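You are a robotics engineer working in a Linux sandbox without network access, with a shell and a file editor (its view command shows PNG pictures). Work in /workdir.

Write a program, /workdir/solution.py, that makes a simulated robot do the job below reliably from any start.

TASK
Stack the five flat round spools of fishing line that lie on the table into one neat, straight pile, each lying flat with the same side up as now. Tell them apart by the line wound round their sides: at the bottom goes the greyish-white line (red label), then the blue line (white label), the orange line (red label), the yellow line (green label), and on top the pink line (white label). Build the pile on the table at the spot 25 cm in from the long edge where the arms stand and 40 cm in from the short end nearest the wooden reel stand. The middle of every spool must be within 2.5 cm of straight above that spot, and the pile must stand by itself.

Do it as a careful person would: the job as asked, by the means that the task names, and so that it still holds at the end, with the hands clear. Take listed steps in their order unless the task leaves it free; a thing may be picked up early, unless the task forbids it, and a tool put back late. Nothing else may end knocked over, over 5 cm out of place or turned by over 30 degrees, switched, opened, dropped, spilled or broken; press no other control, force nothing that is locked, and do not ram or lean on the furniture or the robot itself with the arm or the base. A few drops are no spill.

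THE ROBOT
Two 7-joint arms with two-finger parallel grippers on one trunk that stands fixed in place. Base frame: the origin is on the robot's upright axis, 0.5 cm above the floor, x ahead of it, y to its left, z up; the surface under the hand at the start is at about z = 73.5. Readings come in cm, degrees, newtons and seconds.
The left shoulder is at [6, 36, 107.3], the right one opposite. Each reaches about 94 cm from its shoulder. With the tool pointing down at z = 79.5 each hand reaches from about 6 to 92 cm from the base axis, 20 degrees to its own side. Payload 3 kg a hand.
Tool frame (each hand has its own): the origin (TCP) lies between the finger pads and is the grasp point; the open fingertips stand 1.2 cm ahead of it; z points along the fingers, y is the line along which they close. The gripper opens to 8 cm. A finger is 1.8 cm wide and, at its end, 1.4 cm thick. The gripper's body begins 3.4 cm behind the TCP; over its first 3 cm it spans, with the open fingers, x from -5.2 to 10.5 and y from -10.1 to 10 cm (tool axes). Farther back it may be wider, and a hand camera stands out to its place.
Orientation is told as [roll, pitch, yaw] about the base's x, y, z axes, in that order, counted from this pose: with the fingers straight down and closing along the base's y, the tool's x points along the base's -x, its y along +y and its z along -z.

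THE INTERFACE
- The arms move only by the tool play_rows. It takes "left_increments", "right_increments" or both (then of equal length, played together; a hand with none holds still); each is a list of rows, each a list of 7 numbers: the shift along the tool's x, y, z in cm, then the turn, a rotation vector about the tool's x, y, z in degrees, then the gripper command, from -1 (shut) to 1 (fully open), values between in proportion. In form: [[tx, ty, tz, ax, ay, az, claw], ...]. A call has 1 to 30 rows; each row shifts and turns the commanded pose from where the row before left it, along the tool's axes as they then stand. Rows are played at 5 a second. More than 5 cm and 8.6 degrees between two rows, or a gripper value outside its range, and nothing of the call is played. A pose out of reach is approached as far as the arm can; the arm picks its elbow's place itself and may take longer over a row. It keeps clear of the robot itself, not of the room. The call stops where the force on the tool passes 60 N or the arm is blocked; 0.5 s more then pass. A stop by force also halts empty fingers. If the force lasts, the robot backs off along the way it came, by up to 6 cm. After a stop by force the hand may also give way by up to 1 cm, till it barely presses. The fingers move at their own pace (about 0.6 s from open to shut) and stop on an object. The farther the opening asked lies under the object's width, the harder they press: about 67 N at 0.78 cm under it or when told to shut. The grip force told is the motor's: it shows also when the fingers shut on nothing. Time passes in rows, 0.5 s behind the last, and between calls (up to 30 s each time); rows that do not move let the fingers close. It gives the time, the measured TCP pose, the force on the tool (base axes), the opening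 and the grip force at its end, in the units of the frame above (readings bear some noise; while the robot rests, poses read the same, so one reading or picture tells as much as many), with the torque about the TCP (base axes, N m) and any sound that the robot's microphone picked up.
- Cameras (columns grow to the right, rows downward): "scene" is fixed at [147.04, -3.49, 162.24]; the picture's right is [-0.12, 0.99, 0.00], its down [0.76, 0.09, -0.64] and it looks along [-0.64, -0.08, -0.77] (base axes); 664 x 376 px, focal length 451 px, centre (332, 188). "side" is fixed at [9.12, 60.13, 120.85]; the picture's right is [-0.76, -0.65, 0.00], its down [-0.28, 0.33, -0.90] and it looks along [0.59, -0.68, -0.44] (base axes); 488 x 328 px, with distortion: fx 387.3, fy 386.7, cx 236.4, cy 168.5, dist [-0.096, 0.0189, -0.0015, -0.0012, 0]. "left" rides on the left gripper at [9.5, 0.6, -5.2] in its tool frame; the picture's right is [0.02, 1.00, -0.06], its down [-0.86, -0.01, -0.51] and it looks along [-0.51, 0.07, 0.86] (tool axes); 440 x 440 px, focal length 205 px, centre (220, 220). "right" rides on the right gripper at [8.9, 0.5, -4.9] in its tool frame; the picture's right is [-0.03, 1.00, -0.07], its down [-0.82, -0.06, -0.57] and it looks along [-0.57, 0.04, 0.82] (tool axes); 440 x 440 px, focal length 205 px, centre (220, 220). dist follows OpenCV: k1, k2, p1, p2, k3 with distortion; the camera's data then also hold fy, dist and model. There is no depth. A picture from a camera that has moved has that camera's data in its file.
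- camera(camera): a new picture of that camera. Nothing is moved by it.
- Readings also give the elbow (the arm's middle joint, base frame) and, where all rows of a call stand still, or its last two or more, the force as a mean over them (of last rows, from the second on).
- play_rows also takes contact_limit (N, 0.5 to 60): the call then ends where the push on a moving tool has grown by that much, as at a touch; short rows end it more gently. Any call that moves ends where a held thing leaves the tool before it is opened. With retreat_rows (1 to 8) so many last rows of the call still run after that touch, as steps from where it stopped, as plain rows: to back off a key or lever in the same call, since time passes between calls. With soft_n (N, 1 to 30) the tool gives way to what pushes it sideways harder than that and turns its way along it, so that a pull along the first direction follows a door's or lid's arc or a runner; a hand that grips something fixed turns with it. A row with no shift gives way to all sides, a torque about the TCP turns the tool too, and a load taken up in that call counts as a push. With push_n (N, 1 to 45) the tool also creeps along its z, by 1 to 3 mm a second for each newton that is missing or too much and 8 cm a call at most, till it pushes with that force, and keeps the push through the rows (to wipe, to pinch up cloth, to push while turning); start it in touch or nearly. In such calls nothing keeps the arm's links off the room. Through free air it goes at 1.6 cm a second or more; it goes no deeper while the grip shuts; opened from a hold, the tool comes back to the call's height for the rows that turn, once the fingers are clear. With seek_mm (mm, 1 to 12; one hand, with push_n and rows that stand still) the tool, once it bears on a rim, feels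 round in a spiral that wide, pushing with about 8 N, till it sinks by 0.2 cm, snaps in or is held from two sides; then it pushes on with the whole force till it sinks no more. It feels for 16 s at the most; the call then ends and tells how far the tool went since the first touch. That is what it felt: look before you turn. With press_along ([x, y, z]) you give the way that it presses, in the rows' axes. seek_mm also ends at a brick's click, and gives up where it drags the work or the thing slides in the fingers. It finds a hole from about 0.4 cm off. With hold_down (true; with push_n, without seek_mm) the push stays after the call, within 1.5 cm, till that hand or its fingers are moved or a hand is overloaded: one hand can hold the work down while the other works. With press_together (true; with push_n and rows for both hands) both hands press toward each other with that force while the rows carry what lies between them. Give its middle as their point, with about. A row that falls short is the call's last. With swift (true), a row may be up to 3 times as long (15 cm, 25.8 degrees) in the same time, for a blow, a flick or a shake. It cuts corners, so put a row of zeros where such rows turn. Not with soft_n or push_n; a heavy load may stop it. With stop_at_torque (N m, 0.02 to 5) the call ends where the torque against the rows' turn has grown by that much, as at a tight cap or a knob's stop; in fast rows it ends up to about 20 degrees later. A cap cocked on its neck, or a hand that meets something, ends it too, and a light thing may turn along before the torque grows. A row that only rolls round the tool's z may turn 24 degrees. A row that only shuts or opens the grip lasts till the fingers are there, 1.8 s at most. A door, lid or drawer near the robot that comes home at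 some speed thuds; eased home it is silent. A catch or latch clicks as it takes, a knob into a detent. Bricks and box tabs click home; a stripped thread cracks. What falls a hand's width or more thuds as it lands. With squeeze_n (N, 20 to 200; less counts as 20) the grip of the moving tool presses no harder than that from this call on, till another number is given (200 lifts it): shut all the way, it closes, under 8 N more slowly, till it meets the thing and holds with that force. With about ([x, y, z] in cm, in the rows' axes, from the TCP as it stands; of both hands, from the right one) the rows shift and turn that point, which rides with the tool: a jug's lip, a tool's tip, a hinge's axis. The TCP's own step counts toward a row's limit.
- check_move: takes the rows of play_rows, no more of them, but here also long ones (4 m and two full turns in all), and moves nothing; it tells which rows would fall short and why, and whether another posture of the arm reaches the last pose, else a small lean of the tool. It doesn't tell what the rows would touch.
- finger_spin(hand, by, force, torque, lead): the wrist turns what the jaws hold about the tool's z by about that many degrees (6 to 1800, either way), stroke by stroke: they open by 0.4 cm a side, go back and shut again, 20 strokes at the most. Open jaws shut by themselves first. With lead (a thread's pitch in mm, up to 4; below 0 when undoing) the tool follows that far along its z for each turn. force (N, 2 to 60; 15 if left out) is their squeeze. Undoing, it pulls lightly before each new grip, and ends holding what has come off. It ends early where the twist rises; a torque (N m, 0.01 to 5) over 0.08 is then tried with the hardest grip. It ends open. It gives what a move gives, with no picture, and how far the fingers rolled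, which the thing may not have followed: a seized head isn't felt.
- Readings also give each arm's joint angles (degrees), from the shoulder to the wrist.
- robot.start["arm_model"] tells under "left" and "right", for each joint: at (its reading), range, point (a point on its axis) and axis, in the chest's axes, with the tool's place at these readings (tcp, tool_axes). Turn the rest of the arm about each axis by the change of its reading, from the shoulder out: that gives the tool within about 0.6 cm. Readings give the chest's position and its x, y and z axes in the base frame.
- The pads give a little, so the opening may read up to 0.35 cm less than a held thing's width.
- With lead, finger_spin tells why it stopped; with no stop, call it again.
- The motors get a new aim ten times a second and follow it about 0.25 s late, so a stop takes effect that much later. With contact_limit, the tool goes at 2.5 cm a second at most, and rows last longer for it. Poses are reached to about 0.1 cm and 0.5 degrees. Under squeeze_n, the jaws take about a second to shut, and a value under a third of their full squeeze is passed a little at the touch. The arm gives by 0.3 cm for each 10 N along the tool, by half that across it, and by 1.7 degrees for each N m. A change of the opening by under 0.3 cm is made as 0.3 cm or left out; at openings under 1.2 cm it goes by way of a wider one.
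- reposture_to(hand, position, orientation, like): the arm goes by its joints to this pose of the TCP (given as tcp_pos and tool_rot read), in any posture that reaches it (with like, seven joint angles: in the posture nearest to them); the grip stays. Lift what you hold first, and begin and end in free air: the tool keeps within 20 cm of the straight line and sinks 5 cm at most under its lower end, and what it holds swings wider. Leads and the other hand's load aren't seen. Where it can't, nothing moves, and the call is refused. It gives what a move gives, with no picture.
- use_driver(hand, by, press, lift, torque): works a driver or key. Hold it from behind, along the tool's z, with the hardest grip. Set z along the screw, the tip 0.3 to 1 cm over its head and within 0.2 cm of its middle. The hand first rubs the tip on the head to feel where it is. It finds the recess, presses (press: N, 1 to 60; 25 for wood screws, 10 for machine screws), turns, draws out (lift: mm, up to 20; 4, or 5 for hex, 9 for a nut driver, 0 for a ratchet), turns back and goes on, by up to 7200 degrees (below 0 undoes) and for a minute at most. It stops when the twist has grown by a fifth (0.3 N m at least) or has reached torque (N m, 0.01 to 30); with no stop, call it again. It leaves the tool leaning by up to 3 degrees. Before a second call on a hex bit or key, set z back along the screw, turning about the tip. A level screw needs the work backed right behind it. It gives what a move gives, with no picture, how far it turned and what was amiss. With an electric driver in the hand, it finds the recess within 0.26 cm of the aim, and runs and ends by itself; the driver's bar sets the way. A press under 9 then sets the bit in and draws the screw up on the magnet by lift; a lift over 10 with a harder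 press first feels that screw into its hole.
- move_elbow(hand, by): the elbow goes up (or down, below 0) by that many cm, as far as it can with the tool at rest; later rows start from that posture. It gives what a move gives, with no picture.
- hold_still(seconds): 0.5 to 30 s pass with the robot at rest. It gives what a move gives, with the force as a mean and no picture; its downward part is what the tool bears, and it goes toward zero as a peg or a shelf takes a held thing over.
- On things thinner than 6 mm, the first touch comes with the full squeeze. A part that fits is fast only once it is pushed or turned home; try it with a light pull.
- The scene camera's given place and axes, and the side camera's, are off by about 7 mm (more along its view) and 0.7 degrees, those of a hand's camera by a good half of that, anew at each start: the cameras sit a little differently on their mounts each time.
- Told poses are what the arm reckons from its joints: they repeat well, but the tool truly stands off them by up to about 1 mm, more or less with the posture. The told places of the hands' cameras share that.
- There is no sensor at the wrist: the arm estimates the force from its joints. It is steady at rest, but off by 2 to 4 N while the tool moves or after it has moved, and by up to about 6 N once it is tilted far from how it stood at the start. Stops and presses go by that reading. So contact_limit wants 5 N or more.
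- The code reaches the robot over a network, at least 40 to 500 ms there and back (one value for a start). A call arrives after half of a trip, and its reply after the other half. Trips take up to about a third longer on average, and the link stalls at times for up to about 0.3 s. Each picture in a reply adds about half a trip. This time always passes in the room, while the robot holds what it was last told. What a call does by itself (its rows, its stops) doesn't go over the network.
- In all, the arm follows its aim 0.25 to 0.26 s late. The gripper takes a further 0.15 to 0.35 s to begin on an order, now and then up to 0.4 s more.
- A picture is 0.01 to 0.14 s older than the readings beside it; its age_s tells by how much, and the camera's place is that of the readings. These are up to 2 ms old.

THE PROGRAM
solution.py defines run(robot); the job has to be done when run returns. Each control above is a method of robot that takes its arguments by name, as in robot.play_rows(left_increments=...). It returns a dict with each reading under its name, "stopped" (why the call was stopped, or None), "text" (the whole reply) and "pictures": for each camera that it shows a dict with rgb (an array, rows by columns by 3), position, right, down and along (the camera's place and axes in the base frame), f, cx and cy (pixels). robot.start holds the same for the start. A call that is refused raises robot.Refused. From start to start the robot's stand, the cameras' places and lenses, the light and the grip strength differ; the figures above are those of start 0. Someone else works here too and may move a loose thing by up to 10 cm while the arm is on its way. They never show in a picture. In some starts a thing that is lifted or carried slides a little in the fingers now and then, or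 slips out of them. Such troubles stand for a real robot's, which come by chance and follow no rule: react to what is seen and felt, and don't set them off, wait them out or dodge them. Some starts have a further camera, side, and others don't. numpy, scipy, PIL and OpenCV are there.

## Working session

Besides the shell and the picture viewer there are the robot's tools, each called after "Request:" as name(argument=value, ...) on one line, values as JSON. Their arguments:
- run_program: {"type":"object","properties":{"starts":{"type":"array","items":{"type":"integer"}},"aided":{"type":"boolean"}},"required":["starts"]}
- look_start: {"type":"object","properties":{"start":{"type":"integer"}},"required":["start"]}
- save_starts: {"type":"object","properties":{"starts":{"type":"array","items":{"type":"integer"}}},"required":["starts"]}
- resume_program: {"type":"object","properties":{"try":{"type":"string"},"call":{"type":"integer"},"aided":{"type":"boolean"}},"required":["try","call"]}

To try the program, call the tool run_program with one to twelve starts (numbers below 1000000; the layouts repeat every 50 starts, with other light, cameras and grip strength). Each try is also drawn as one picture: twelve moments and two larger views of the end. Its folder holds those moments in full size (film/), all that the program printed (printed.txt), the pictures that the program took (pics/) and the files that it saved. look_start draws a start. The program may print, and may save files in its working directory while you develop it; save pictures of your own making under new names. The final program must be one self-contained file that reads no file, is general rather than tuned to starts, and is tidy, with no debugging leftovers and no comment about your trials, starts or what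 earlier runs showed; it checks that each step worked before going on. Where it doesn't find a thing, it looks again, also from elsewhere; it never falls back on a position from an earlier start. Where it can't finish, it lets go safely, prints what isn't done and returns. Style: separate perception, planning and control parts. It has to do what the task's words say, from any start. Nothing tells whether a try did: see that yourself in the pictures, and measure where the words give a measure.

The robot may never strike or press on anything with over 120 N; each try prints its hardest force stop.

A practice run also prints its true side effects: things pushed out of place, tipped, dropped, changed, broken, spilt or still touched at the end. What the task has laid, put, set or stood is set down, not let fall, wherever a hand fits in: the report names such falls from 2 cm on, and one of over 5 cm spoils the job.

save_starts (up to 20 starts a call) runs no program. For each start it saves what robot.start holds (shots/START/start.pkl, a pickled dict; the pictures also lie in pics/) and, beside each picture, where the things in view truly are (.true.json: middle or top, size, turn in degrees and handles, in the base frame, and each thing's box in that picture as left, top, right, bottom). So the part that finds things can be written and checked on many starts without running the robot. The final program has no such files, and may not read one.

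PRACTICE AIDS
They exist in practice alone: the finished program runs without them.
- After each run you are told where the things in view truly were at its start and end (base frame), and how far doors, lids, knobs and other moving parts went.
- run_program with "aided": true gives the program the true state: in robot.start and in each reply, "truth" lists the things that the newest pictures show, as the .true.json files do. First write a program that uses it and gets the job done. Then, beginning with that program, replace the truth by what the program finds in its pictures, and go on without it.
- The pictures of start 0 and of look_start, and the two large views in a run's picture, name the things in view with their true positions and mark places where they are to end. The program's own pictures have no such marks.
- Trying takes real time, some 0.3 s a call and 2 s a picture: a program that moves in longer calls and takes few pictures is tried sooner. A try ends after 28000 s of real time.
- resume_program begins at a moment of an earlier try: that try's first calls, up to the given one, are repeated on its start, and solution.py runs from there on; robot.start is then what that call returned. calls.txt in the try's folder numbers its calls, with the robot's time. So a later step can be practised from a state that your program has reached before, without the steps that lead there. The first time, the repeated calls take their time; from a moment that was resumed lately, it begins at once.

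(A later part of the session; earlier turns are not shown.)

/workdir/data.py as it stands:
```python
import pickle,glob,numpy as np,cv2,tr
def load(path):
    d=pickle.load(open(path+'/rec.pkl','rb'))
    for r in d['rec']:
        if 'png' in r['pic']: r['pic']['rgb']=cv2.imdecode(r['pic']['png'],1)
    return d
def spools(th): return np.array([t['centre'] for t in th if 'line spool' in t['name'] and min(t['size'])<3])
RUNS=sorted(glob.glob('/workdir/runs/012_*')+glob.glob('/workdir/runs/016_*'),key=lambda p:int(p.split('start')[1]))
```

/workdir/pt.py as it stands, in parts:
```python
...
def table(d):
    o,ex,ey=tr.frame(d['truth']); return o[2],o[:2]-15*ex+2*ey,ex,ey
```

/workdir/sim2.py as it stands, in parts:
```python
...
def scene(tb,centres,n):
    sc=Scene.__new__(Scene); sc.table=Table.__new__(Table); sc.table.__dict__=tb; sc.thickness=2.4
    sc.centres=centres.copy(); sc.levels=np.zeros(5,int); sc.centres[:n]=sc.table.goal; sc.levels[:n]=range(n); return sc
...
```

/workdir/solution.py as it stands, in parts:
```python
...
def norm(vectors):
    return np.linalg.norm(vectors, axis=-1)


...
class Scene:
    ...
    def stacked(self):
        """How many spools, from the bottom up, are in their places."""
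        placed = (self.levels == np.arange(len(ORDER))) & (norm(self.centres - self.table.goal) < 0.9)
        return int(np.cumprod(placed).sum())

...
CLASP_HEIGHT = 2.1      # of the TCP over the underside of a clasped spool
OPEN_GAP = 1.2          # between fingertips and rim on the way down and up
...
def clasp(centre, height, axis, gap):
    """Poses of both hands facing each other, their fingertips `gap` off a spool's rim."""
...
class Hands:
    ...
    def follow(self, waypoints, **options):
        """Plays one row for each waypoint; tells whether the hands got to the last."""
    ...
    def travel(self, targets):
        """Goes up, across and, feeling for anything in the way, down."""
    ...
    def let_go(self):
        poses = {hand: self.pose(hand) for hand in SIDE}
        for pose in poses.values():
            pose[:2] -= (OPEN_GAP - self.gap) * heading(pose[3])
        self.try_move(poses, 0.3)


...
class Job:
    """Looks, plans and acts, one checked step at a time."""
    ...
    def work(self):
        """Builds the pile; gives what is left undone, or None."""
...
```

```bash
cd /workdir && cat src/c_plan.py
```

```text
# ------------------------------------------------------------------ planning

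OPENING = 4.0           # between the fingers of a hand, all the time
FINGERTIP = 1.2         # the fingertips stand this far ahead of the TCP
FINGER_HALF_WIDTH = 0.9
LEAN = 18.0             # clasping hands lean apart to make room for the wrists
CLASP_HEIGHT = 2.1      # of the TCP over the underside of a clasped spool
OPEN_GAP = 1.2          # between fingertips and rim on the way down and up
LEAD = 1.5              # sliding fingers press this far ahead of a spool's middle
TRAVEL_HEIGHT = 30.0
AMPLE = 3.0             # more clearance than this is of little use
MARGINS = (1.2, 0.3)    # the least clearance: as a rule, and as a last resort
SPOOL_CREDIT = 1.2      # spools are known this much better than the mapped things

CLASP_AXES = np.arange(-50, 51, 10)
RAYS = heading(np.arange(0, 360, 10))[:, None] * np.arange(0, 36, 1.5)[:, None]

CROWDED_Y = -20.0       # farther right, the left arm reaches across the right one
SHOULDER = np.array([6.0, 36.0, 107.3 - ROUGH_TABLE_Z])
HAND_LENGTH, WRIST_OFFSET = 20.7, 8.8
FOLDED, STRETCHED = 28.0, 70.5      # shoulder to wrist; folded arms crowd each other
HAND_BOXES = (          # x, y and z ranges in the tool frame
    ((-1.0, 1.0), (2.0, 4.0), (-3.4, 1.2)),         # fingers
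    ((-1.0, 1.0), (-4.0, -2.0), (-3.4, 1.2)),
    ((-3.0, 3.0), (-10.2, 10.2), (-11.0, -3.4)),    # palm
    ((-5.2, 10.2), (-3.0, 3.0), (-6.4, -4.4)),      # camera and its bracket
    ((-5.2, 13.0), (-3.0, 3.0), (-11.0, -6.4)),
    ((-6.0, 6.0), (-9.0, 9.0), (-22.0, -11.0)),     # flange
)
HAND_POINTS = np.array([
    (x, y, z) for xs, ys, zs in HAND_BOXES
    for x in np.linspace(*xs, int(np.ceil(np.ptp(xs) / 3)) + 1)
    for y in np.linspace(*ys, int(np.ceil(np.ptp(ys) / 3)) + 1) for z in zs])

Slide = namedtuple("Slide", "hand yaw lean offset to")
Carry = namedtuple("Carry", "pick_axis place_axis height to level")


def clasp(centre, height, axis, gap):
    """Poses of both hands facing each other, their fingertips `gap` off a spool's rim."""
    out = np.sqrt(RADIUS ** 2 - (OPENING / 2) ** 2) + gap
    out += heading(LEAN) @ [FINGER_HALF_WIDTH, FINGERTIP]
    return {hand: np.array([*(centre + side * out * heading(axis + 90)),
                            height, axis - 90 * side, LEAN])
            for hand, side in SIDE.items()}


def fingers_on(centre, height, yaw, lean):
    """The pose that brings a hand's fingertips down to that height."""
    return np.array([*centre, height + tip_drop(lean), yaw, lean])


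def tip_drop(lean):
    return heading(abs(lean)) @ [FINGERTIP, FINGER_HALF_WIDTH]


def arm_shape(hand, pose, shifts):
    """Spheres that cover a hand and its wrist, for each of the pose's sideways shifts.

    Gives their centres, their radii and the wrist's distance from the shoulder.
    """
    axes = tool_axes(0, -pose[4], pose[3])
    tcp = pose[:3] + np.pad(shifts, ((0, 0), (0, 1)))
    shoulder = SHOULDER * [1, SIDE[hand], 1]
    head = tcp - HAND_LENGTH * axes[:, 2]
    elbow = 0.6 * shoulder + 0.4 * head + [0, 0, 20]
    back = unit((elbow - head) @ axes[:, :2] @ axes[:, :2].T)
    inward = SIDE[hand] * np.cross(back, axes[:, 2])
    wrist = head + WRIST_OFFSET * back
    arm = np.stack([wrist + 7 * inward, wrist + 2 * inward, wrist - 3 * inward,
                    wrist + 3 * inward + 10 * unit(elbow - wrist)], axis=1)
    centres = np.concatenate([tcp[:, None] + HAND_POINTS @ axes.T, arm], axis=1)
    radii = np.concatenate([np.zeros(len(HAND_POINTS)), [6.5, 6.5, 6.5, 9.0]])
    return centres, radii, norm(wrist - shoulder)


class Planner:
    """Chooses moves by their clearance from the mapped things and from `spools`,
    a list of (centre, height of the top)."""

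    def __init__(self, table, heights):
        self.table = table
        solid = heights[:, :, None] > np.arange(50) + 0.25
        self.distance = ndimage.distance_transform_edt(~solid) - 0.5

    def clearance(self, centres, radii, spools):
        cells = np.moveaxis(centres - [*AREA[0], 0.5], -1, 0)
        room = ndimage.map_coordinates(self.distance, cells, order=1, mode="nearest")
        for centre, top in spools:
            beside = norm(centres[..., :2] - centre) - RADIUS
            room = np.minimum(room, np.maximum(beside, centres[..., 2] - top) + SPOOL_CREDIT)
        return room - radii

    def hand_room(self, poses, spools, shifts=((0.0, 0.0),)):
        """The hands' clearance, also from the ends of their reach, at each shift of their poses."""
        rooms = []
        for hand, pose in poses.items():
            centres, radii, stretch = arm_shape(hand, pose, np.asarray(shifts))
            rooms += [self.clearance(centres, radii, spools).min(axis=1), 1.2 * (STRETCHED - stretch)]
            if len(poses) == 2:
                rooms.append((stretch - FOLDED) / 4)
        return np.min(rooms, axis=0)

    def clasp_room(self, centre, underside, spools, shifts=((0.0, 0.0),)):
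        """The clearance and the awkwardness of a clasp, for each of CLASP_AXES and each shift."""
        rooms = np.array([
            self.hand_room(clasp(centre, underside + CLASP_HEIGHT, axis, OPEN_GAP), spools, shifts)
            for axis in CLASP_AXES])
        places = centre + shifts
        skew = np.abs(CLASP_AXES[:, None] - bearing(places))
        crowding = np.maximum(CROWDED_Y - places[:, 1], 0)
        return np.where(skew < 46, rooms, -np.inf), 0.004 * skew + 0.04 * crowding

    def table_room(self, places, spools):
        """The clearance of a spool lying at these places, also from the table's edges."""
        room = self.clearance(lifted(places, 1.0), RADIUS, spools)
        return np.minimum(room, self.table.inset(places) - RADIUS - 1.0)

    def slide_shifts(self, centre, spools):
        """Straight slides on which a spool meets nothing and stays well on the table."""
        room = self.table_room(centre + RAYS, spools)
        free = np.logical_and.accumulate(room > np.minimum(room[:, :1] - 0.2, AMPLE - 0.5), axis=1)
        return RAYS[free & (norm(RAYS) > 2.5)]

    def slide(self, centre, shift, top, spools):
        """The best hand and posture for a slide, and the clearance that they leave."""
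        offset = LEAD * unit(shift)
        track = offset + np.linspace(0, 1, int(norm(shift) / 3) + 2)[:, None] * shift
        options = []
        for hand, side in SIDE.items():
            for yaw, lean in product(-side * np.arange(-60, 121, 10), (0, 15, -15, 25, -30)):
                room = self.hand_room({hand: fingers_on(centre, top, yaw, lean)}, spools, track).min()
                awkward = 0.002 * (abs(yaw) + 4 * abs(lean) - side * centre[1])
                options.append((worth(room) - awkward, room, Slide(hand, yaw, lean, offset, centre + shift)))
        return max(options, key=lambda option: option[0])[1:]

    def touches(self, spools):
        """A spool and a bare place beside it that one upright hand can touch alike."""
        options = []
        for (index, (centre, top)), hand, yaw in product(enumerate(spools), SIDE, (-60, 0, 60)):
            shifts = (RADIUS + 7) * heading(np.arange(0, 360, 20))
            bare = self.hand_room({hand: fingers_on(centre, 0, yaw, 0)}, spools, shifts)
            above = self.hand_room({hand: fingers_on(centre, top, yaw, 0)}, [])
            room = np.minimum(np.minimum(bare, above), self.table.inset(centre + shifts) - 8)
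            options.append((worth(room.max()) - 0.001 * abs(yaw),
                            index, hand, yaw, centre + shifts[room.argmax()]))
        return max(options, key=lambda option: option[0])[1:]

    def way(self, start, end, over, spools):
        """The best height for a clasped spool between two (x, y, axis), above the height `over`.

        Gives its worth, the clearance on the way and the height.
        """
        options = []
        for extra in (0.0, 2.0, 4.0, 8.0, 16.0, 24.0):
            height, room = over + AMPLE - SPOOL_CREDIT + extra, np.inf
            for *xy, axis in np.linspace(start, end, 12):
                rim = lifted(xy + RADIUS * heading(np.arange(0, 360, 30)), height)
                poses = clasp(np.array(xy), height + CLASP_HEIGHT, axis, 0.0)
                room = min(room, self.hand_room(poses, spools)[0],
                           self.clearance(rim, 0.0, spools).min())
            options.append((worth(room) - 0.15 * extra, room, height))
            if room > AMPLE - 0.1:
                break
        return max(options)

    def transfer(self, scene, index, avoid, margin):
        """How to get a loose spool onto the pile: a Carry, a Slide that leads to one, or None.

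        `avoid` lists clasps, as (centre, axis), that have failed.
        """
        centre, goal, spools = scene.centres[index], self.table.goal, scene.others(index)
        pile_top = index * scene.thickness
        shifts = np.vstack([np.zeros(2), self.slide_shifts(centre, spools)])
        pick_room, cost = self.clasp_room(centre, 0, spools, shifts)
        place_room, place_cost = np.squeeze(self.clasp_room(goal, pile_top, spools))
        cost += 0.4 * (norm(shifts) > 0) + 0.01 * norm(shifts)
        for at, axis in avoid:
            cost += (np.abs(CLASP_AXES[:, None] - axis) < 15) & (norm(centre + shifts - at) < 4)
        promise = worth(pick_room) - cost
        best, best_score, slides = None, -np.inf, {0: (np.inf, None)}
        for flat in np.argsort(-promise, axis=None)[:150]:
            a, s = np.unravel_index(flat, promise.shape)
            if promise[a, s] <= best_score + 0.05:
                break
            b = np.argmax(worth(place_room) - place_cost - 0.002 * np.abs(CLASP_AXES - CLASP_AXES[a]))
            pick_axis, place_axis = CLASP_AXES[[a, b]]
            if s not in slides:
                slides[s] = self.slide(centre, shifts[s], scene.thickness, spools)
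            slide_room, slide = slides[s]
            way_worth, way_room, height = self.way(
                [*(centre + shifts[s]), pick_axis], [*goal, place_axis], pile_top, spools)
            score = promise[a, s] + worth(slide_room) + way_worth
            room = min(pick_room[a, s], place_room[b], slide_room, way_room)
            if room > margin and score > best_score:
                best, best_score = slide or Carry(pick_axis, place_axis, height, goal, index), score
        return best

    def take_off(self, scene, index, margin):
        """A Carry that sets the pile's top spool on a free place of the table, or None."""
        centre, spools = scene.centres[index], scene.others(index)
        underside = scene.levels[index] * scene.thickness
        shifts = RAYS[norm(RAYS) > 3 * RADIUS]
        pick_room, pick_cost = np.squeeze(self.clasp_room(centre, underside, spools))
        place_room, cost = self.clasp_room(centre, 0, spools, shifts)
        place_room = np.minimum(place_room, self.table_room(centre + shifts, spools))
        a = np.argmax(worth(pick_room) - pick_cost)
        for flat in np.argsort(cost - worth(place_room), axis=None)[:150]:
            b, s = np.unravel_index(flat, cost.shape)
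            (pick_axis, place_axis), to = CLASP_AXES[[a, b]], centre + shifts[s]
            _, way_room, height = self.way([*centre, pick_axis], [*to, place_axis], underside, spools)
            if min(pick_room[a], place_room[b, s], way_room) > margin:
                return Carry(pick_axis, place_axis, height, to, 0)
        return None

    def make_room(self, scene, index, needed, margin):
        """A Slide that takes a spool into the open and away from the `needed` places, or None."""
        def freedom(xy):
            rooms = [norm(xy - place) - RADIUS for place in needed]
            rooms.append(self.clearance(lifted(xy, 6.0), 0.0, []))
            return np.sqrt(np.clip(rooms, 0, 3 * RADIUS)).sum(axis=0)

        centre, spools = scene.centres[index], scene.others(index)
        shifts = self.slide_shifts(centre, spools)
        gain = freedom(centre + shifts) - freedom(centre[None]) - 0.02 * norm(shifts)
        for s in np.argsort(-gain)[:(gain > 0.2).sum()]:
            room, slide = self.slide(centre, shifts[s], scene.thickness, spools)
            if room > margin:
                return slide
        return None


def possible_moves(planners, scene, avoid, margin):
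    """Yields (spool, move or None), the most direct and most cautious first.

    What lies wrongly on the pile comes off; then the lowest missing spool goes on,
    if need be after room has been made for it.
    """
    index, goal = scene.stacked(), scene.table.goal
    top = int(scene.levels.argmax())
    if scene.levels[top] >= max(index, 1):
        for planner in planners:
            yield top, planner.take_off(scene, top, margin)
    elif index > 0 or norm(scene.centres[1:] - goal).min() > 2 * RADIUS + 0.5:
        for planner in planners:
            yield index, planner.transfer(scene, index, avoid, margin)
    needed = [goal, scene.centres[index]]
    loose = sorted(scene.loose(), key=lambda i: norm(scene.centres[i] - needed).min())
    for planner, i in product(planners, loose):
        yield i, planner.make_room(scene, i, needed[:1] if i == index else needed, margin)


def next_move(planners, scene, avoid):
    """The spool to move next, and how."""
    for margin in MARGINS:
        for index, move in possible_moves(planners, scene, avoid, margin):
            if move:
                return index, move
    raise Setback(f"there is no room to get at the {ORDER[scene.stacked()]} spool")


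def worth(room):
    """What a clearance counts for: 0 at best, falling steeply once it is short of ample."""
    return np.minimum(room - AMPLE, 0) + 0.05 * np.minimum(room - 2 * AMPLE, 0)
```

```bash
cd /workdir && cat src/b_see.py && cat src/z_debug.py
```

```text
# ---------------------------------------------------------------- perception

PIXEL = 0.2             # of the pictures that are laid flat on the spools' tops
HOLE_RADIUS, LABEL_RADIUS, LINE_RADIUS = 0.6, 3.8, 4.0
TABLE_COLOUR = np.array([1.1, 1.0, 0.82])
GREY, RED, GREEN = (1.0, 0.98, 0.92), (1.0, 0.42, 0.33), (0.75, 1.0, 0.7)
BLUE, ORANGE, YELLOW, PINK = (0.48, 0.7, 1.0), (1.0, 0.5, 0.22), (1.0, 1.0, 0.28), (1.0, 0.58, 0.66)
LINE_COLOURS = unit(np.array([GREY, BLUE, ORANGE, YELLOW, PINK]))
LABEL_COLOURS = unit(np.array([RED, GREY, RED, GREEN, GREY]))
TALLEST = 26            # things are mapped up to this height
LOW = 5                 # the likely height of a broad thing that hides no table
EDGE_ROUNDING = 0.35    # the table reaches this far beyond its flat top
SHADOW_WIDTH = 2.5      # of the shade round a spool's foot
FINGER_ANGLE = 49.0     # beyond this angle from the tool's axis a camera sees its own hand

Find = namedtuple("Find", "centre level cost")      # cost: of taking it for each spool of ORDER
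CERTAIN = 9.0           # taken off the cost of what surely is a spool


class View:
    """A picture from a hand's camera, with its geometry."""

    def __init__(self, hand, picture, hand_axes):
        self.hand, self.hand_axes = hand, hand_axes
        self.raw = self.rgb = np.asarray(picture["rgb"], np.float32)
        self.focal, self.middle = picture["f"], np.array([picture["cx"], picture["cy"]]) - 0.5
        self.told = (np.array(picture["position"]),
                     np.column_stack([picture[name] for name in ("right", "down", "along")]))
        self.position, self.axes = self.told

    def correct(self, mount):
        """Allows for the camera's shift and turn on its bracket, given in the tool frame."""
        self.position = self.told[0] + self.hand_axes @ mount[:3]
        turn = Rotation.from_rotvec(self.hand_axes @ mount[3:], degrees=True)
        self.axes = turn.as_matrix() @ self.told[1]

    def project(self, points):
        ahead = (points - self.position) @ self.axes
        return self.middle + self.focal * ahead[..., :2] / np.maximum(ahead[..., 2:], 1e-2)

    def sample(self, points, image=None):
        """The picture's values at a 2-D array of points, and which points are in view."""
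        pixels = self.project(points).astype(np.float32)
        inside = (np.abs(pixels - self.middle) < self.middle - 1).all(axis=-1)
        sine, cosine = heading(90 - FINGER_ANGLE)
        clear = (points - self.position) @ (self.hand_axes @ [cosine, 0, sine]) > 0
        values = cv2.remap(self.rgb if image is None else image, pixels, None, cv2.INTER_LINEAR,
                           borderMode=cv2.BORDER_REPLICATE)
        return values, inside & clear


def ring_mean(image, inner, outer, pattern=np.ones_like):
    """The mean over a ring round each pixel, weighted by a pattern of twice the angle."""
    span = (np.ceil(outer / PIXEL) + 1) * PIXEL
    offsets = grid([-span] * 2, [span + PIXEL / 2] * 2, PIXEL)
    ring = np.clip(np.minimum(norm(offsets) - inner, outer - norm(offsets)) / PIXEL + 0.5, 0, 1)
    kernel = ring * pattern(2 * np.arctan2(offsets[..., 1], offsets[..., 0])) / ring.sum()
    return cv2.filter2D(np.float32(image), -1, kernel)


def find_discs(view, z, low, high):
    """The centres of spool tops at the height z: each a round rim about a dark hole."""
    cells = grid(low, high, PIXEL)
    flat, seen = view.sample(lifted(cells, z))
    smooth = cv2.GaussianBlur(flat, (0, 0), 1.0)
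    du, dv = (np.gradient(smooth, PIXEL, axis=axis) for axis in (0, 1))
    strength = (du ** 2 + dv ** 2).sum(axis=-1) + 0.04
    rim = (LABEL_RADIUS - 0.3, RADIUS + 0.1)
    roundness = (ring_mean(seen * (du ** 2 - dv ** 2).sum(axis=-1) / strength, *rim, np.cos)
                 + ring_mean(seen * (2 * du * dv).sum(axis=-1) / strength, *rim, np.sin))
    light = np.log(flat.max(axis=-1) + 0.05)
    hole = ring_mean(light, HOLE_RADIUS + 0.1, HOLE_RADIUS + 0.5) - ring_mean(light, -1, HOLE_RADIUS)
    score = seen * np.maximum(roundness, 0) * np.sqrt(np.maximum(hole, 0))
    peaks = score == ndimage.maximum_filter(score, int(2 * RADIUS / PIXEL))
    return cells[peaks & seen & (roundness > 0.35) & (hole > 0.15)]


def find_spools(views, z, window, spread, least):
    """Discs on which at least so many views agree, the best seen first.

    Each is a list of sightings (view, centre).
    """
    sightings = [(view, centre) for view in views for centre in find_discs(view, z, *window)]
    groups = []
    while sightings:
        centres = np.array([centre for _, centre in sightings])
        near = norm(centres[:, None] - centres) < spread
        members = near[near.sum(axis=1).argmax()]
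        if members.sum() < least:
            break
        groups.append([sighting for sighting, member in zip(sightings, members) if member])
        apart = norm(centres - centre_of(groups[-1])) > 1.5 * RADIUS
        sightings = [sighting for sighting, keep in zip(sightings, apart) if keep]
    return groups


def centre_of(sightings):
    return np.median([centre for _, centre in sightings], axis=0)


def agreement(sightings):
    return sum(1 - norm(centre - centre_of(sightings)) for _, centre in sightings)


def line_band(view, centres, z, half_angle):
    """The colours along the near side of a spool's line, for each of its supposed centres.

    Also gives how many pixels wide the line looks; 0 where it cannot be made out.
    """
    away = view.position - [*centres.mean(axis=0), z]
    # The top flange hides the upper part of the line.
    band = ROUGH_THICKNESS - 0.5 - (RADIUS - LINE_RADIUS) * away[2] / (norm(away[:2]) + 0.1)
    width = band * view.focal * norm(away[:2]) / norm(away) ** 2
    arc = LINE_RADIUS * heading(bearing(away) + np.arange(-half_angle, half_angle + 1, 5))
    colours, seen = view.sample(lifted(centres[:, None] + arc, z - ROUGH_THICKNESS + 0.25 + band / 2))
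    return colours, width if width > 2 and seen.all() else 0.0


def line_mismatch(sightings, z):
    """How unlike each line of ORDER the line of a spool is."""
    bands = [line_band(view, centre[None], z, 40) for view, centre in sightings]
    line = sum(width ** 2 * np.median(colours[0], axis=0) for colours, width in bands)
    return norm(LINE_COLOURS - unit(line)) if line.any() else np.full(len(ORDER), 0.2)


def mismatch(sightings, z):
    """How unlike each spool of ORDER a disc is, by its line and by its label."""
    ring = np.array([1.8, 2.4, 3.0])[:, None, None] * heading(np.arange(0, 360, 10))
    samples = [view.sample(lifted(centre + ring, z)) for view, centre in sightings]
    labels = [np.median(colours[seen], axis=0) for colours, seen in samples]
    least_glare = sorted(labels, key=sum)[len(labels) // 4]
    return line_mismatch(sightings, z) + 0.5 * norm(LABEL_COLOURS - unit(least_glare + 0.01))


def covered_centre(views, index, expected, z):
    """Where a spool lies under others: as expected, unless its line clearly shows elsewhere."""
    offsets = grid((-3, -3), (3.1, 3.1), 0.25).reshape(-1, 2)
    bands = [line_band(view, expected + offsets, z, 70) for view in views]
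    costs = [np.minimum(norm(unit(colours + 0.01) - LINE_COLOURS[index]), 0.3).mean(axis=1)
             for colours, width in bands if width]
    cost = np.mean(costs or [0], axis=0) + 0.04 * (norm(offsets) > 0.6)
    return expected + offsets[cost.argmin()]


def calibrate(groups, z):
    """The cameras' mount errors and the tops' height that make all sightings agree."""
    sightings = [(index, view, view.project(lifted(centre, z)))
                 for index, group in enumerate(groups) for view, centre in group]

    def unpack(values):
        return dict(zip(SIDE, values[:12].reshape(2, 6))), values[12], values[13:].reshape(-1, 2)

    def errors(values):
        mounts, top, centres = unpack(values)
        misses = []
        for index, view, pixel in sightings:
            view.correct(mounts[view.hand])
            misses.extend(view.project(np.append(centres[index], top)) - pixel)
        return np.concatenate([np.divide(misses, 0.6), values[:12] / 0.3])

    guess = np.concatenate([np.zeros(12), [z], *map(centre_of, groups)])
    return unpack(least_squares(errors, guess, loss="soft_l1", f_scale=2.0, max_nfev=15).x)[:2]


def table_colour(views):
    """The table's colour as one camera shows it."""
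    samples = [view.sample(lifted(grid((48, -30), (75, 45), 1.0), ROUGH_TABLE_Z)) for view in views]
    return np.median(np.concatenate([colours[seen] for colours, seen in samples]), axis=0)


def without_specks(mask, least):
    patches, _ = ndimage.label(mask)
    return mask & (np.bincount(patches.ravel())[patches] >= least)


def table_mask(view):
    """1 where a picture shows bare table: a large, even stretch of its tint, in light or shade."""
    colour = np.log(cv2.GaussianBlur(view.rgb, (0, 0), 1.2) / TABLE_COLOUR + 0.02)
    light = colour.mean(axis=-1)
    alike = (norm(colour - light[..., None]) < 0.075) & (light > -0.7) & (light < 0.45)
    even = np.hypot(*np.gradient(light)) < 0.032
    return np.float32(without_specks(ndimage.binary_opening(alike & even, iterations=3), 600))


class Table:
    """The table's corner at the arms' long edge and the short end within their reach."""

    def __init__(self, views, z):
        step = 0.25
        cells = grid(*AREA, step)
        colours, seen = map(np.array, zip(*[view.sample(lifted(cells, z)) for view in views]))
        tints = ((colours[..., :2] - colours[..., 2:]) / (TABLE_COLOUR[:2] - TABLE_COLOUR[2])).min(axis=-1)
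        tint = np.ma.median(np.ma.array(tints.clip(0, 1.2), mask=~seen), axis=0).filled(0)
        slope = np.stack(np.gradient(ndimage.gaussian_filter(tint, 1.5), step), axis=-1)
        slope /= ndimage.maximum_filter(norm(slope), 9)[..., None] + 0.1
        known = ndimage.binary_erosion(seen.any(axis=0), iterations=6)
        points, slope = cells[known], slope[known] * step ** 2

        def border(inward, among):
            """Length and offset of the longest straight border with the table on its inward side."""
            counts, bins = np.histogram(points[among] @ inward, 2400, (-120, 120),
                                        weights=slope[among] @ inward)
            lengths = ndimage.gaussian_filter1d(counts, 3) * 14
            return lengths.max(), bins[lengths.argmax()] - EDGE_ROUNDING

        steep = norm(slope) > 0.25 * step ** 2
        angle = max(np.arange(-25, 25, 0.1), key=lambda angle: border(heading(angle), steep)[0])
        self.inward = heading(angle)
        long_length, long_offset = border(self.inward, steep)
        front = steep & (np.abs(points @ self.inward - long_offset - 18) < 18)
        self.along = max(heading(angle + np.array([90, -90])), key=lambda way: border(way, front)[0])
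        short_length, short_offset = border(self.along, front)
        if long_length < 40 or short_length < 15:
            raise Setback("the table's edges were not found")
        self.corner = long_offset * self.inward + short_offset * self.along
        self.goal = self.corner + FROM_LONG_EDGE * self.inward + FROM_SHORT_END * self.along

    def inset(self, xy):
        return np.minimum((xy - self.corner) @ self.inward, (xy - self.corner) @ self.along)


def map_heights(views, z, table, spool_centres):
    """The height of other things for each square cm of AREA: at worst, and as is likely.

    Space is empty where a camera sees bare table through it, unless several others
    find bare table hidden by it. What is not empty counts if it stands on the table
    or hides it so. Little can be seen through over a broad thing, which is likely
    to be low wherever it does not hide the table.
    """
    cells = grid(*AREA, 1.0)
    tops = np.arange(1, TALLEST + 1)
    masks = [table_mask(view) for view in views]
    clear, hiding = np.zeros((2, len(tops), *cells.shape[:2]), int)
    for i, height in enumerate(tops - 0.5):
        open_table = ndimage.binary_erosion(clear[0] > 0)
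        for view, mask in zip(views, masks):
            bare, seen = view.sample(lifted(cells, z + height), mask)
            behind = cells + (cells - view.position[:2]) * height / (view.position[2] - z - height)
            clear[i] += seen & (bare > 0.9) & (table.inset(behind) > 0)
            hiding[i] += seen & (bare < 0.1) & ndimage.map_coordinates(
                open_table, np.moveaxis(behind - AREA[0], -1, 0), order=0)
    solid = clear <= hiding // 3
    support = np.cumsum(np.where(solid, 1, -3), axis=0)
    standing = tops[support.argmax(axis=0)] * (support.max(axis=0) > 0) * (table.inset(cells) > 2)
    evident = (tops[:, None, None] * without_specks(solid & (hiding >= 3), 12)).max(axis=0)
    broad = ndimage.binary_dilation(ndimage.distance_transform_edt(standing) > 7, iterations=16)
    likely = np.where(broad, np.minimum(standing, LOW), standing)
    off_spools = norm(cells[:, :, None] - spool_centres).min(axis=-1) > RADIUS + SHADOW_WIDTH
    return [levelled(np.maximum(heights, evident) * off_spools) for heights in (standing, likely)]


def levelled(heights):
    """Takes each thing to be as tall as its tallest part nearby."""
    heights = heights * without_specks(heights > 0, 5)
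    return np.where(heights > 2, ndimage.maximum_filter(heights, 7), heights)


class Scene:
    """What is known of the cameras, the table and the spools; begins with a round of views."""

    def __init__(self, views):
        self.gains = {hand: TABLE_COLOUR / table_colour([view for view in views if view.hand == hand])
                      for hand in SIDE}
        self.mounts = {hand: np.zeros(6) for hand in SIDE}
        self.thickness = ROUGH_THICKNESS
        self.prepare(views)
        groups = find_spools(views, ROUGH_TABLE_Z + self.thickness, AREA, 2.5, 3)[:len(ORDER)]
        if len(groups) < 3:
            raise Setback("the spools were not found")
        self.mounts, top = calibrate(groups, ROUGH_TABLE_Z + self.thickness)
        self.table_z = top - self.thickness
        self.prepare(views)
        self.table = Table(views, self.table_z)
        self.centres = np.zeros((len(ORDER), 2))
        self.levels = np.zeros(len(ORDER), int)

    def prepare(self, views):
        for view in views:
            view.correct(self.mounts[view.hand])
            view.rgb = np.float32(view.raw * self.gains[view.hand])

    def settle_heights(self, table, top):
        """Takes the heights that were felt in place of those that were seen."""
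        for mount in self.mounts.values():
            mount[2] -= top - self.thickness
        self.table_z += table
        self.thickness = top - table

    def top(self, index):
        return (self.levels[index] + 1) * self.thickness

    def others(self, index):
        return [(self.centres[i], self.top(i)) for i in range(len(ORDER)) if i != index]

    def stacked(self):
        """How many spools, from the bottom up, are in their places."""
        placed = (self.levels == np.arange(len(ORDER))) & (norm(self.centres - self.table.goal) < 0.9)
        return int(np.cumprod(placed).sum())

    def loose(self):
        """The spools that lie by themselves on the table and are not yet in their place."""
        piled = self.centres[self.levels > 0]
        return [i for i in range(self.stacked(), len(ORDER))
                if (norm(piled - self.centres[i]) > 1.5 * RADIUS).all()]

    def top_z(self, level):
        return self.table_z + (level + 1) * self.thickness

    def spool_near(self, views, centre, level):
        """The sightings of a spool that lies flat at that level over that point, if any."""
        least = max(min(len(views), 2), len(views) // 3)
        groups = find_spools(views, self.top_z(level), (centre - 11, centre + 11), 1.2, least)
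        return next((group for group in groups if norm(centre_of(group) - centre) < RADIUS), [])

    def piled_spools(self, views):
        """What lies on the goal, from the bottom up, if it is more than one spool."""
        tops = [self.spool_near(views, self.table.goal, level)
                for level in range(min(self.levels.max() + 2, len(ORDER)))]
        level = int(np.argmax([agreement(top) for top in tops]))
        if level == 0:
            return []
        beneath = [(view, self.table.goal) for view in views]
        costs = [line_mismatch(beneath, self.top_z(i)) for i in range(level)]
        costs.append(mismatch(tops[level], self.top_z(level)))
        return [Find(centre_of(tops[level]), i, cost - CERTAIN) for i, cost in enumerate(costs)]

    def loose_spools(self, views):
        """What may be spools lying on the table itself."""
        finds = []
        for group in find_spools(views, self.top_z(0), AREA, 1.2, 1):
            centre = centre_of(group)
            sure = len(group) > 1 or norm(self.centres - centre).min() < 1.5
            if sure and self.table.inset(centre) > 0:
                finds.append(Find(centre, 0, mismatch(group, self.top_z(0)) - 0.07 * len(group)))
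        return finds

    def update(self, views):
        """Works out which spool is where; tells whether all are accounted for."""
        self.prepare(views)
        goal, pile = self.table.goal, self.piled_spools(views)
        finds = pile + [find for find in self.loose_spools(views)
                        if not pile or norm(find.centre - goal) > 1.8 * RADIUS]
        if len(finds) < len(ORDER):
            return False
        centres, levels, costs = map(np.array, zip(*finds))
        moved = norm(self.centres[:, None] - centres) + 5 * np.abs(self.levels[:, None] - levels)
        chosen = linear_sum_assignment(costs.T + 0.015 * np.minimum(moved, 12))[1]
        self.centres, self.levels = centres[chosen], levels[chosen]
        for index in np.flatnonzero(chosen < len(pile) - 1):
            self.centres[index] = covered_centre(views, index, goal, self.top_z(self.levels[index]))
        return True

    def close_look(self, index, views):
        """Measures a spool from nearby, makes sure of its colours and gives how far off it was."""
        self.prepare(views)
        group = self.spool_near(views, self.centres[index], self.levels[index])
        if not group:
            return np.inf
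        moved = norm(centre_of(group) - self.centres[index])
        self.centres[index] = centre_of(group)
        cost = mismatch(group, self.top_z(self.levels[index]))
        other = int(cost.argmin())
        mistaken = len(group) > 1 and cost[other] < cost[index] - 0.15
        if mistaken and {index, other} <= set(self.loose()):
            self.centres[[index, other]] = self.centres[[other, index]]
            return np.inf
        return moved



# ---- practice-only recording
import pickle as _pk, time as _tm
_run=run
def run(robot):
    log=open('log.txt','w'); rec=[]; T=globals().get('TRUTH',{})
    def P(*a): print(*a,file=log); log.flush()
    globals()['LOG']=P
    np.set_printoptions(precision=2,suppress=True,linewidth=200)
    T['start']=T['now']=robot.start.get('truth'); T['all']=list(T['start'] or [])
    st={'last':robot.start,'tag':'','n':0}
    def sp(r): return [(np.round(t['centre'],1).tolist(),t['tilt']) for t in r.get('truth') or [] if 'line spool' in t['name'] and min(t['size'])<3]
    class Proxy:
        start=robot.start; Refused=robot.Refused
        def __getattr__(s,k): return getattr(robot,k)
        def play_rows(s,**k):
            st['n']+=1
            try: r=robot.play_rows(**k)
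            except robot.Refused as e:
                P('   REFUSED',e); raise
            st['last']=r
            P('      #%d t%.0f'%(st['n'],r['t']),*[f"{h[0]} {r[h+'_tcp_pos']} {r[h+'_tool_rot']} F{r[h+'_force']}" for h in SIDE if h+'_increments' in k],k.get('contact_limit',''),('STOP '+r['stopped']) if r['stopped'] else '',*[x for x in r['text'].split('\n') if 'sound' in x or 'heard' in x])
            return r
        def reposture_to(s,**k):
            st['n']+=1; h=k['hand']; b=st['last']
            try: r=robot.reposture_to(**k)
            except robot.Refused as e:
                P('   REPOSTURE REFUSED',e); raise
            st['last']=r; P('   REPOSTURE',h,'dt%.0f'%(r['t']-b['t']),b[h+'_joint angles'],r[h+'_joint angles'],k['position'],r[h+'_tcp_pos'],r['stopped']); return r
        def check_move(s,**k):
            st['n']+=1; r=robot.check_move(**k); P('      check',r['text'][:200]); return r
        def camera(s,camera):
            st['n']+=1
            r=robot.camera(camera=camera); p=dict(r['pictures'][camera])
            p['png']=cv2.imencode('.png',p.pop('rgb'))[1]
            if r.get('truth'):
                T['now']=r['truth']; T['all']+=r['truth']
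            rec.append(dict(tag=st['tag'],n=st['n'],hand=camera,pic=p,truth=r.get('truth'),state={k:v for k,v in st['last'].items() if k not in('pictures','truth','text','arm_model')}))
            return r
    def wrap(cls,name,tag=False,after=None):
        if not hasattr(cls,name): return
        f=getattr(cls,name); f=getattr(f,'orig',f)
        def g(self,*a,**k):
            t0=_tm.process_time()
            if tag:
                st['tag']=name+(str(a[0]) if a and isinstance(a[0],(int,np.integer)) else ''); P('>',name,*a)
            try: r=f(self,*a,**k)
            except Setback as e:
                P('  SETBACK in',name,e); raise
            if after: P('  ',name,'->',after(self,r,a),'cpu %.1f'%(_tm.process_time()-t0))
            return r
        g.orig=f; setattr(cls,name,g)
    for n in ('survey','review','feel_heights','slide','carry'): wrap(Job,n,tag=True)
    wrap(Planner,'transfer',after=lambda s,r,a:r); wrap(Planner,'take_off',after=lambda s,r,a:r); wrap(Planner,'make_room',after=lambda s,r,a:r)
    wrap(Hands,'touch',after=lambda s,r,a:round(r+s.table_z,2))
    wrap(Scene,'__init__',after=lambda s,r,a:('goal',s.table.goal,'z',round(s.table_z,2),s.mounts))
    wrap(Scene,'update',after=lambda s,r,a:(r,s.centres.round(1).tolist(),s.levels,'pic',len(rec)))
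    wrap(Scene,'close_look',after=lambda s,r,a:(r,s.centres[a[0]],'pic',len(rec)))
    wrap(Scene,'settle_heights',after=lambda s,r,a:(s.table_z,s.thickness))
    try: _run(Proxy())
    finally:
        P('END t',st['last']['t'])
        _pk.dump(dict(rec=rec,truth=T['start']),open('rec.pkl','wb'))
```

```bash
cd /workdir && ls runs | tail -20 && cat ev.py && for d in runs/029_*; do echo $d; tail -15 $d/printed.txt; done
```

```text
025_start123
025_start124
025_start125
025_start128
026_start122
026_start129
026_start130
026_start131
026_start132
026_start133
026_start134
026_start135
026_start136
026_start137
027_start129
028_start129
029_start129
029_start134
029_start58
029_start9
from data import *
import sys,re
np.set_printoptions(precision=1,suppress=True)
for p in sorted(glob.glob(f'/workdir/runs/{sys.argv[1]}*')):
    L=open(p+'/log.txt').read()
    seq=''.join({'survey':'V','feel_heights':'h','slide':'s','carry':'C'}.get(m[0],'')+(m[1] if m[0] in('slide','carry') else '')+('!' if m[2] else '') for m in re.findall(r'^> (\w+) ?(\d?)|(SETBACK)',L,re.M))
    print(p.split('/')[-1],seq,re.findall(r'settle_heights -> \(np.float64\(([\d.]{0,5}).*?\(([\d.]{0,4})',L),[x[:70] for x in re.findall(r'STOP stopped in row \d+[^:]*: (.*)',L) if 'changed by as much' not in x],re.findall(r'.*(?:sound|heard).*',L)[:3])
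runs/029_start129
268 A clasp rel yaw -1.0 4
274 A release rel yaw -2.0 4
285 B clasp rel yaw -4.0 3
313 B clasp rel yaw -8.0 3
316 A touch rel yaw 1.0 4
332 A clasp rel yaw 36.0 3
Looking again: the arms cannot carry the blue spool that way
334 A clasp rel yaw 1.0 4
336 A release rel yaw 1.0 4
337 B release rel yaw 10.0 3
343 B clasp rel yaw 1.0 4
344 A touch rel yaw 12.0 4
370 A touch rel yaw 13.0 3
378 A clasp rel yaw 2.0 4
cycles 400 events 28
runs/029_start134
11 B release rel yaw -8.0 3
Looking again: the yellow spool has moved
Looking again: the yellow spool has moved
Looking again: the yellow spool has moved
Looking again: the yellow spool has moved
Looking again: the yellow spool has moved
Looking again: the yellow spool has moved
Looking again: the yellow spool has moved
Looking again: the yellow spool has moved
Looking again: the yellow spool has moved
Looking again: the yellow spool has moved
gave up not on the pile: orange, yellow, pink (the yellow spool has moved)
cycles 11 events 1
runs/029_start58
97 B lift rel yaw -9.0 4
102 A release rel yaw 4.0 4
140 A release rel yaw -5.0 3
Looking again: not every spool can be seen lying flat
Looking again: not every spool can be seen lying flat
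Looking again: there is no room to get at the orange spool
Looking again: there is no room to get at the orange spool
Looking again: there is no room to get at the orange spool
Looking again: there is no room to get at the orange spool
Looking again: there is no room to get at the orange spool
Looking again: there is no room to get at the orange spool
Looking again: there is no room to get at the orange spool
Looking again: there is no room to get at the orange spool
gave up not on the pile: orange, yellow, pink (there is no room to get at the orange spool)
cycles 140 events 11
runs/029_start9
208 A touch rel yaw 2.0 2
213 B clasp rel yaw 1.0 4
214 A touch rel yaw -4.0 1
Looking again: not every spool can be seen lying flat
Looking again: not every spool can be seen lying flat
Looking again: not every spool can be seen lying flat
Looking again: not every spool can be seen lying flat
Looking again: not every spool can be seen lying flat
Looking again: not every spool can be seen lying flat
Looking again: not every spool can be seen lying flat
Looking again: not every spool can be seen lying flat
Looking again: not every spool can be seen lying flat
Looking again: not every spool can be seen lying flat
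gave up not on the pile: pink (not every spool can be seen lying flat)
cycles 214 events 8
```

```bash
cd /workdir
cat > exp_ej3.py <<'E'

class Done(Exception): pass
_next_move=next_move
def next_move(planners,scene,avoid):
    if scene.stacked()>=4: raise Done()
    return _next_move(planners,scene,avoid)
def run(robot):
    import io,contextlib
    rng=np.random.default_rng(3); job=Job(robot); h=job.hands; f=open('cycles.txt','w')
    def build():
        try:
            with contextlib.redirect_stdout(io.StringIO()): r=job.work()
            print('gave up',r); return False
        except Done: return True
    def pile():
        P=sorted([[*t['centre'],t['yaw'],t['tilt']] for t in h.state.get('truth') or [] if 'line spool' in t['name'] and min(t['size'])<3 and norm(t['centre'][:2]-g)<5],key=lambda p:p[2])
        return np.array(P)
    def bad(last):
        now=pile(); return len(now)!=4 or np.abs(now[:3,:3]-last[:3,:3]).max()>0.45 or '60 N' in (h.state['stopped'] or '')
    n=0; events=[]
    while n<300 and build():
        g=job.scene.table.goal; down=3*job.scene.thickness+CLASP_HEIGHT; c=job.scene.centres[3]; a=0; h.gap=-0.9
        h.travel(clasp(c,down,0,OPEN_GAP))
        while n<300:
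            n+=1; last=pile(); mode='DE'[n%2]; ev=None
            if len(last)!=4: print('pile?',n,events); return
            turn=np.clip((rng.uniform(-15,15)-(last[3,3]-last[2,3])+180)%360-180,-30,30)
            c2=g+rng.uniform(-.15,.15,2)
            h.follow([clasp(c,down,b,OPEN_GAP) for b in np.linspace(a,-turn/2,6)[1:]]+[clasp(c,down,-turn/2,q) for q in (.7,.3,-.3,h.gap)]
                     +[clasp(c,down+z,-turn/2,h.gap) for z in (.5,1)]+[clasp(c+(c2-c)*u,down+1,turn*(u-.5),h.gap) for u in np.linspace(0,1,10)]+[clasp(c2,down+.7,turn/2,h.gap)])
            if bad(last): ev='lift'
            c=c2; a=turn/2; mid=pile()
            if not ev:
                end=-0.9 if mode=='D' else -0.1
                rows=[clasp(c,down+z,a,h.gap) for z in np.linspace(.7,end,17 if mode=='D' else 6)[1:]]+[clasp(c,down+end,a,q) for q in np.linspace(h.gap,OPEN_GAP,4)[1:]]
                h.follow(rows,**(dict(contact_limit=6,retreat_rows=3) if mode=='D' else {}))
                if n<3: LOG('TEXT',h.state['text'][:600])
                if bad(last): ev='set'
            print(n,mode,ev,mid.tolist(),pile().tolist(),sep=';',file=f,flush=True)
            if ev:
                events.append(f'{n}{mode}{ev}{len(pile())}'); h.let_go() if ev=='lift' else None; break
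    print('cycles',n,'events',*events)
E
cat src/{a_head,b_see,c_plan,d_control}.py exp_ej3.py src/z_debug.py > solution.py && python3 -m py_compile solution.py && cat runs/029_*/cycles.txt | cut -d';' -f2,3 | sort | uniq -c
```

```text
    354 A;None
      9 A;clasp
      1 A;lift
     10 A;release
      8 A;touch
    363 B;None
     10 B;clasp
      8 B;lift
      2 B;release
```

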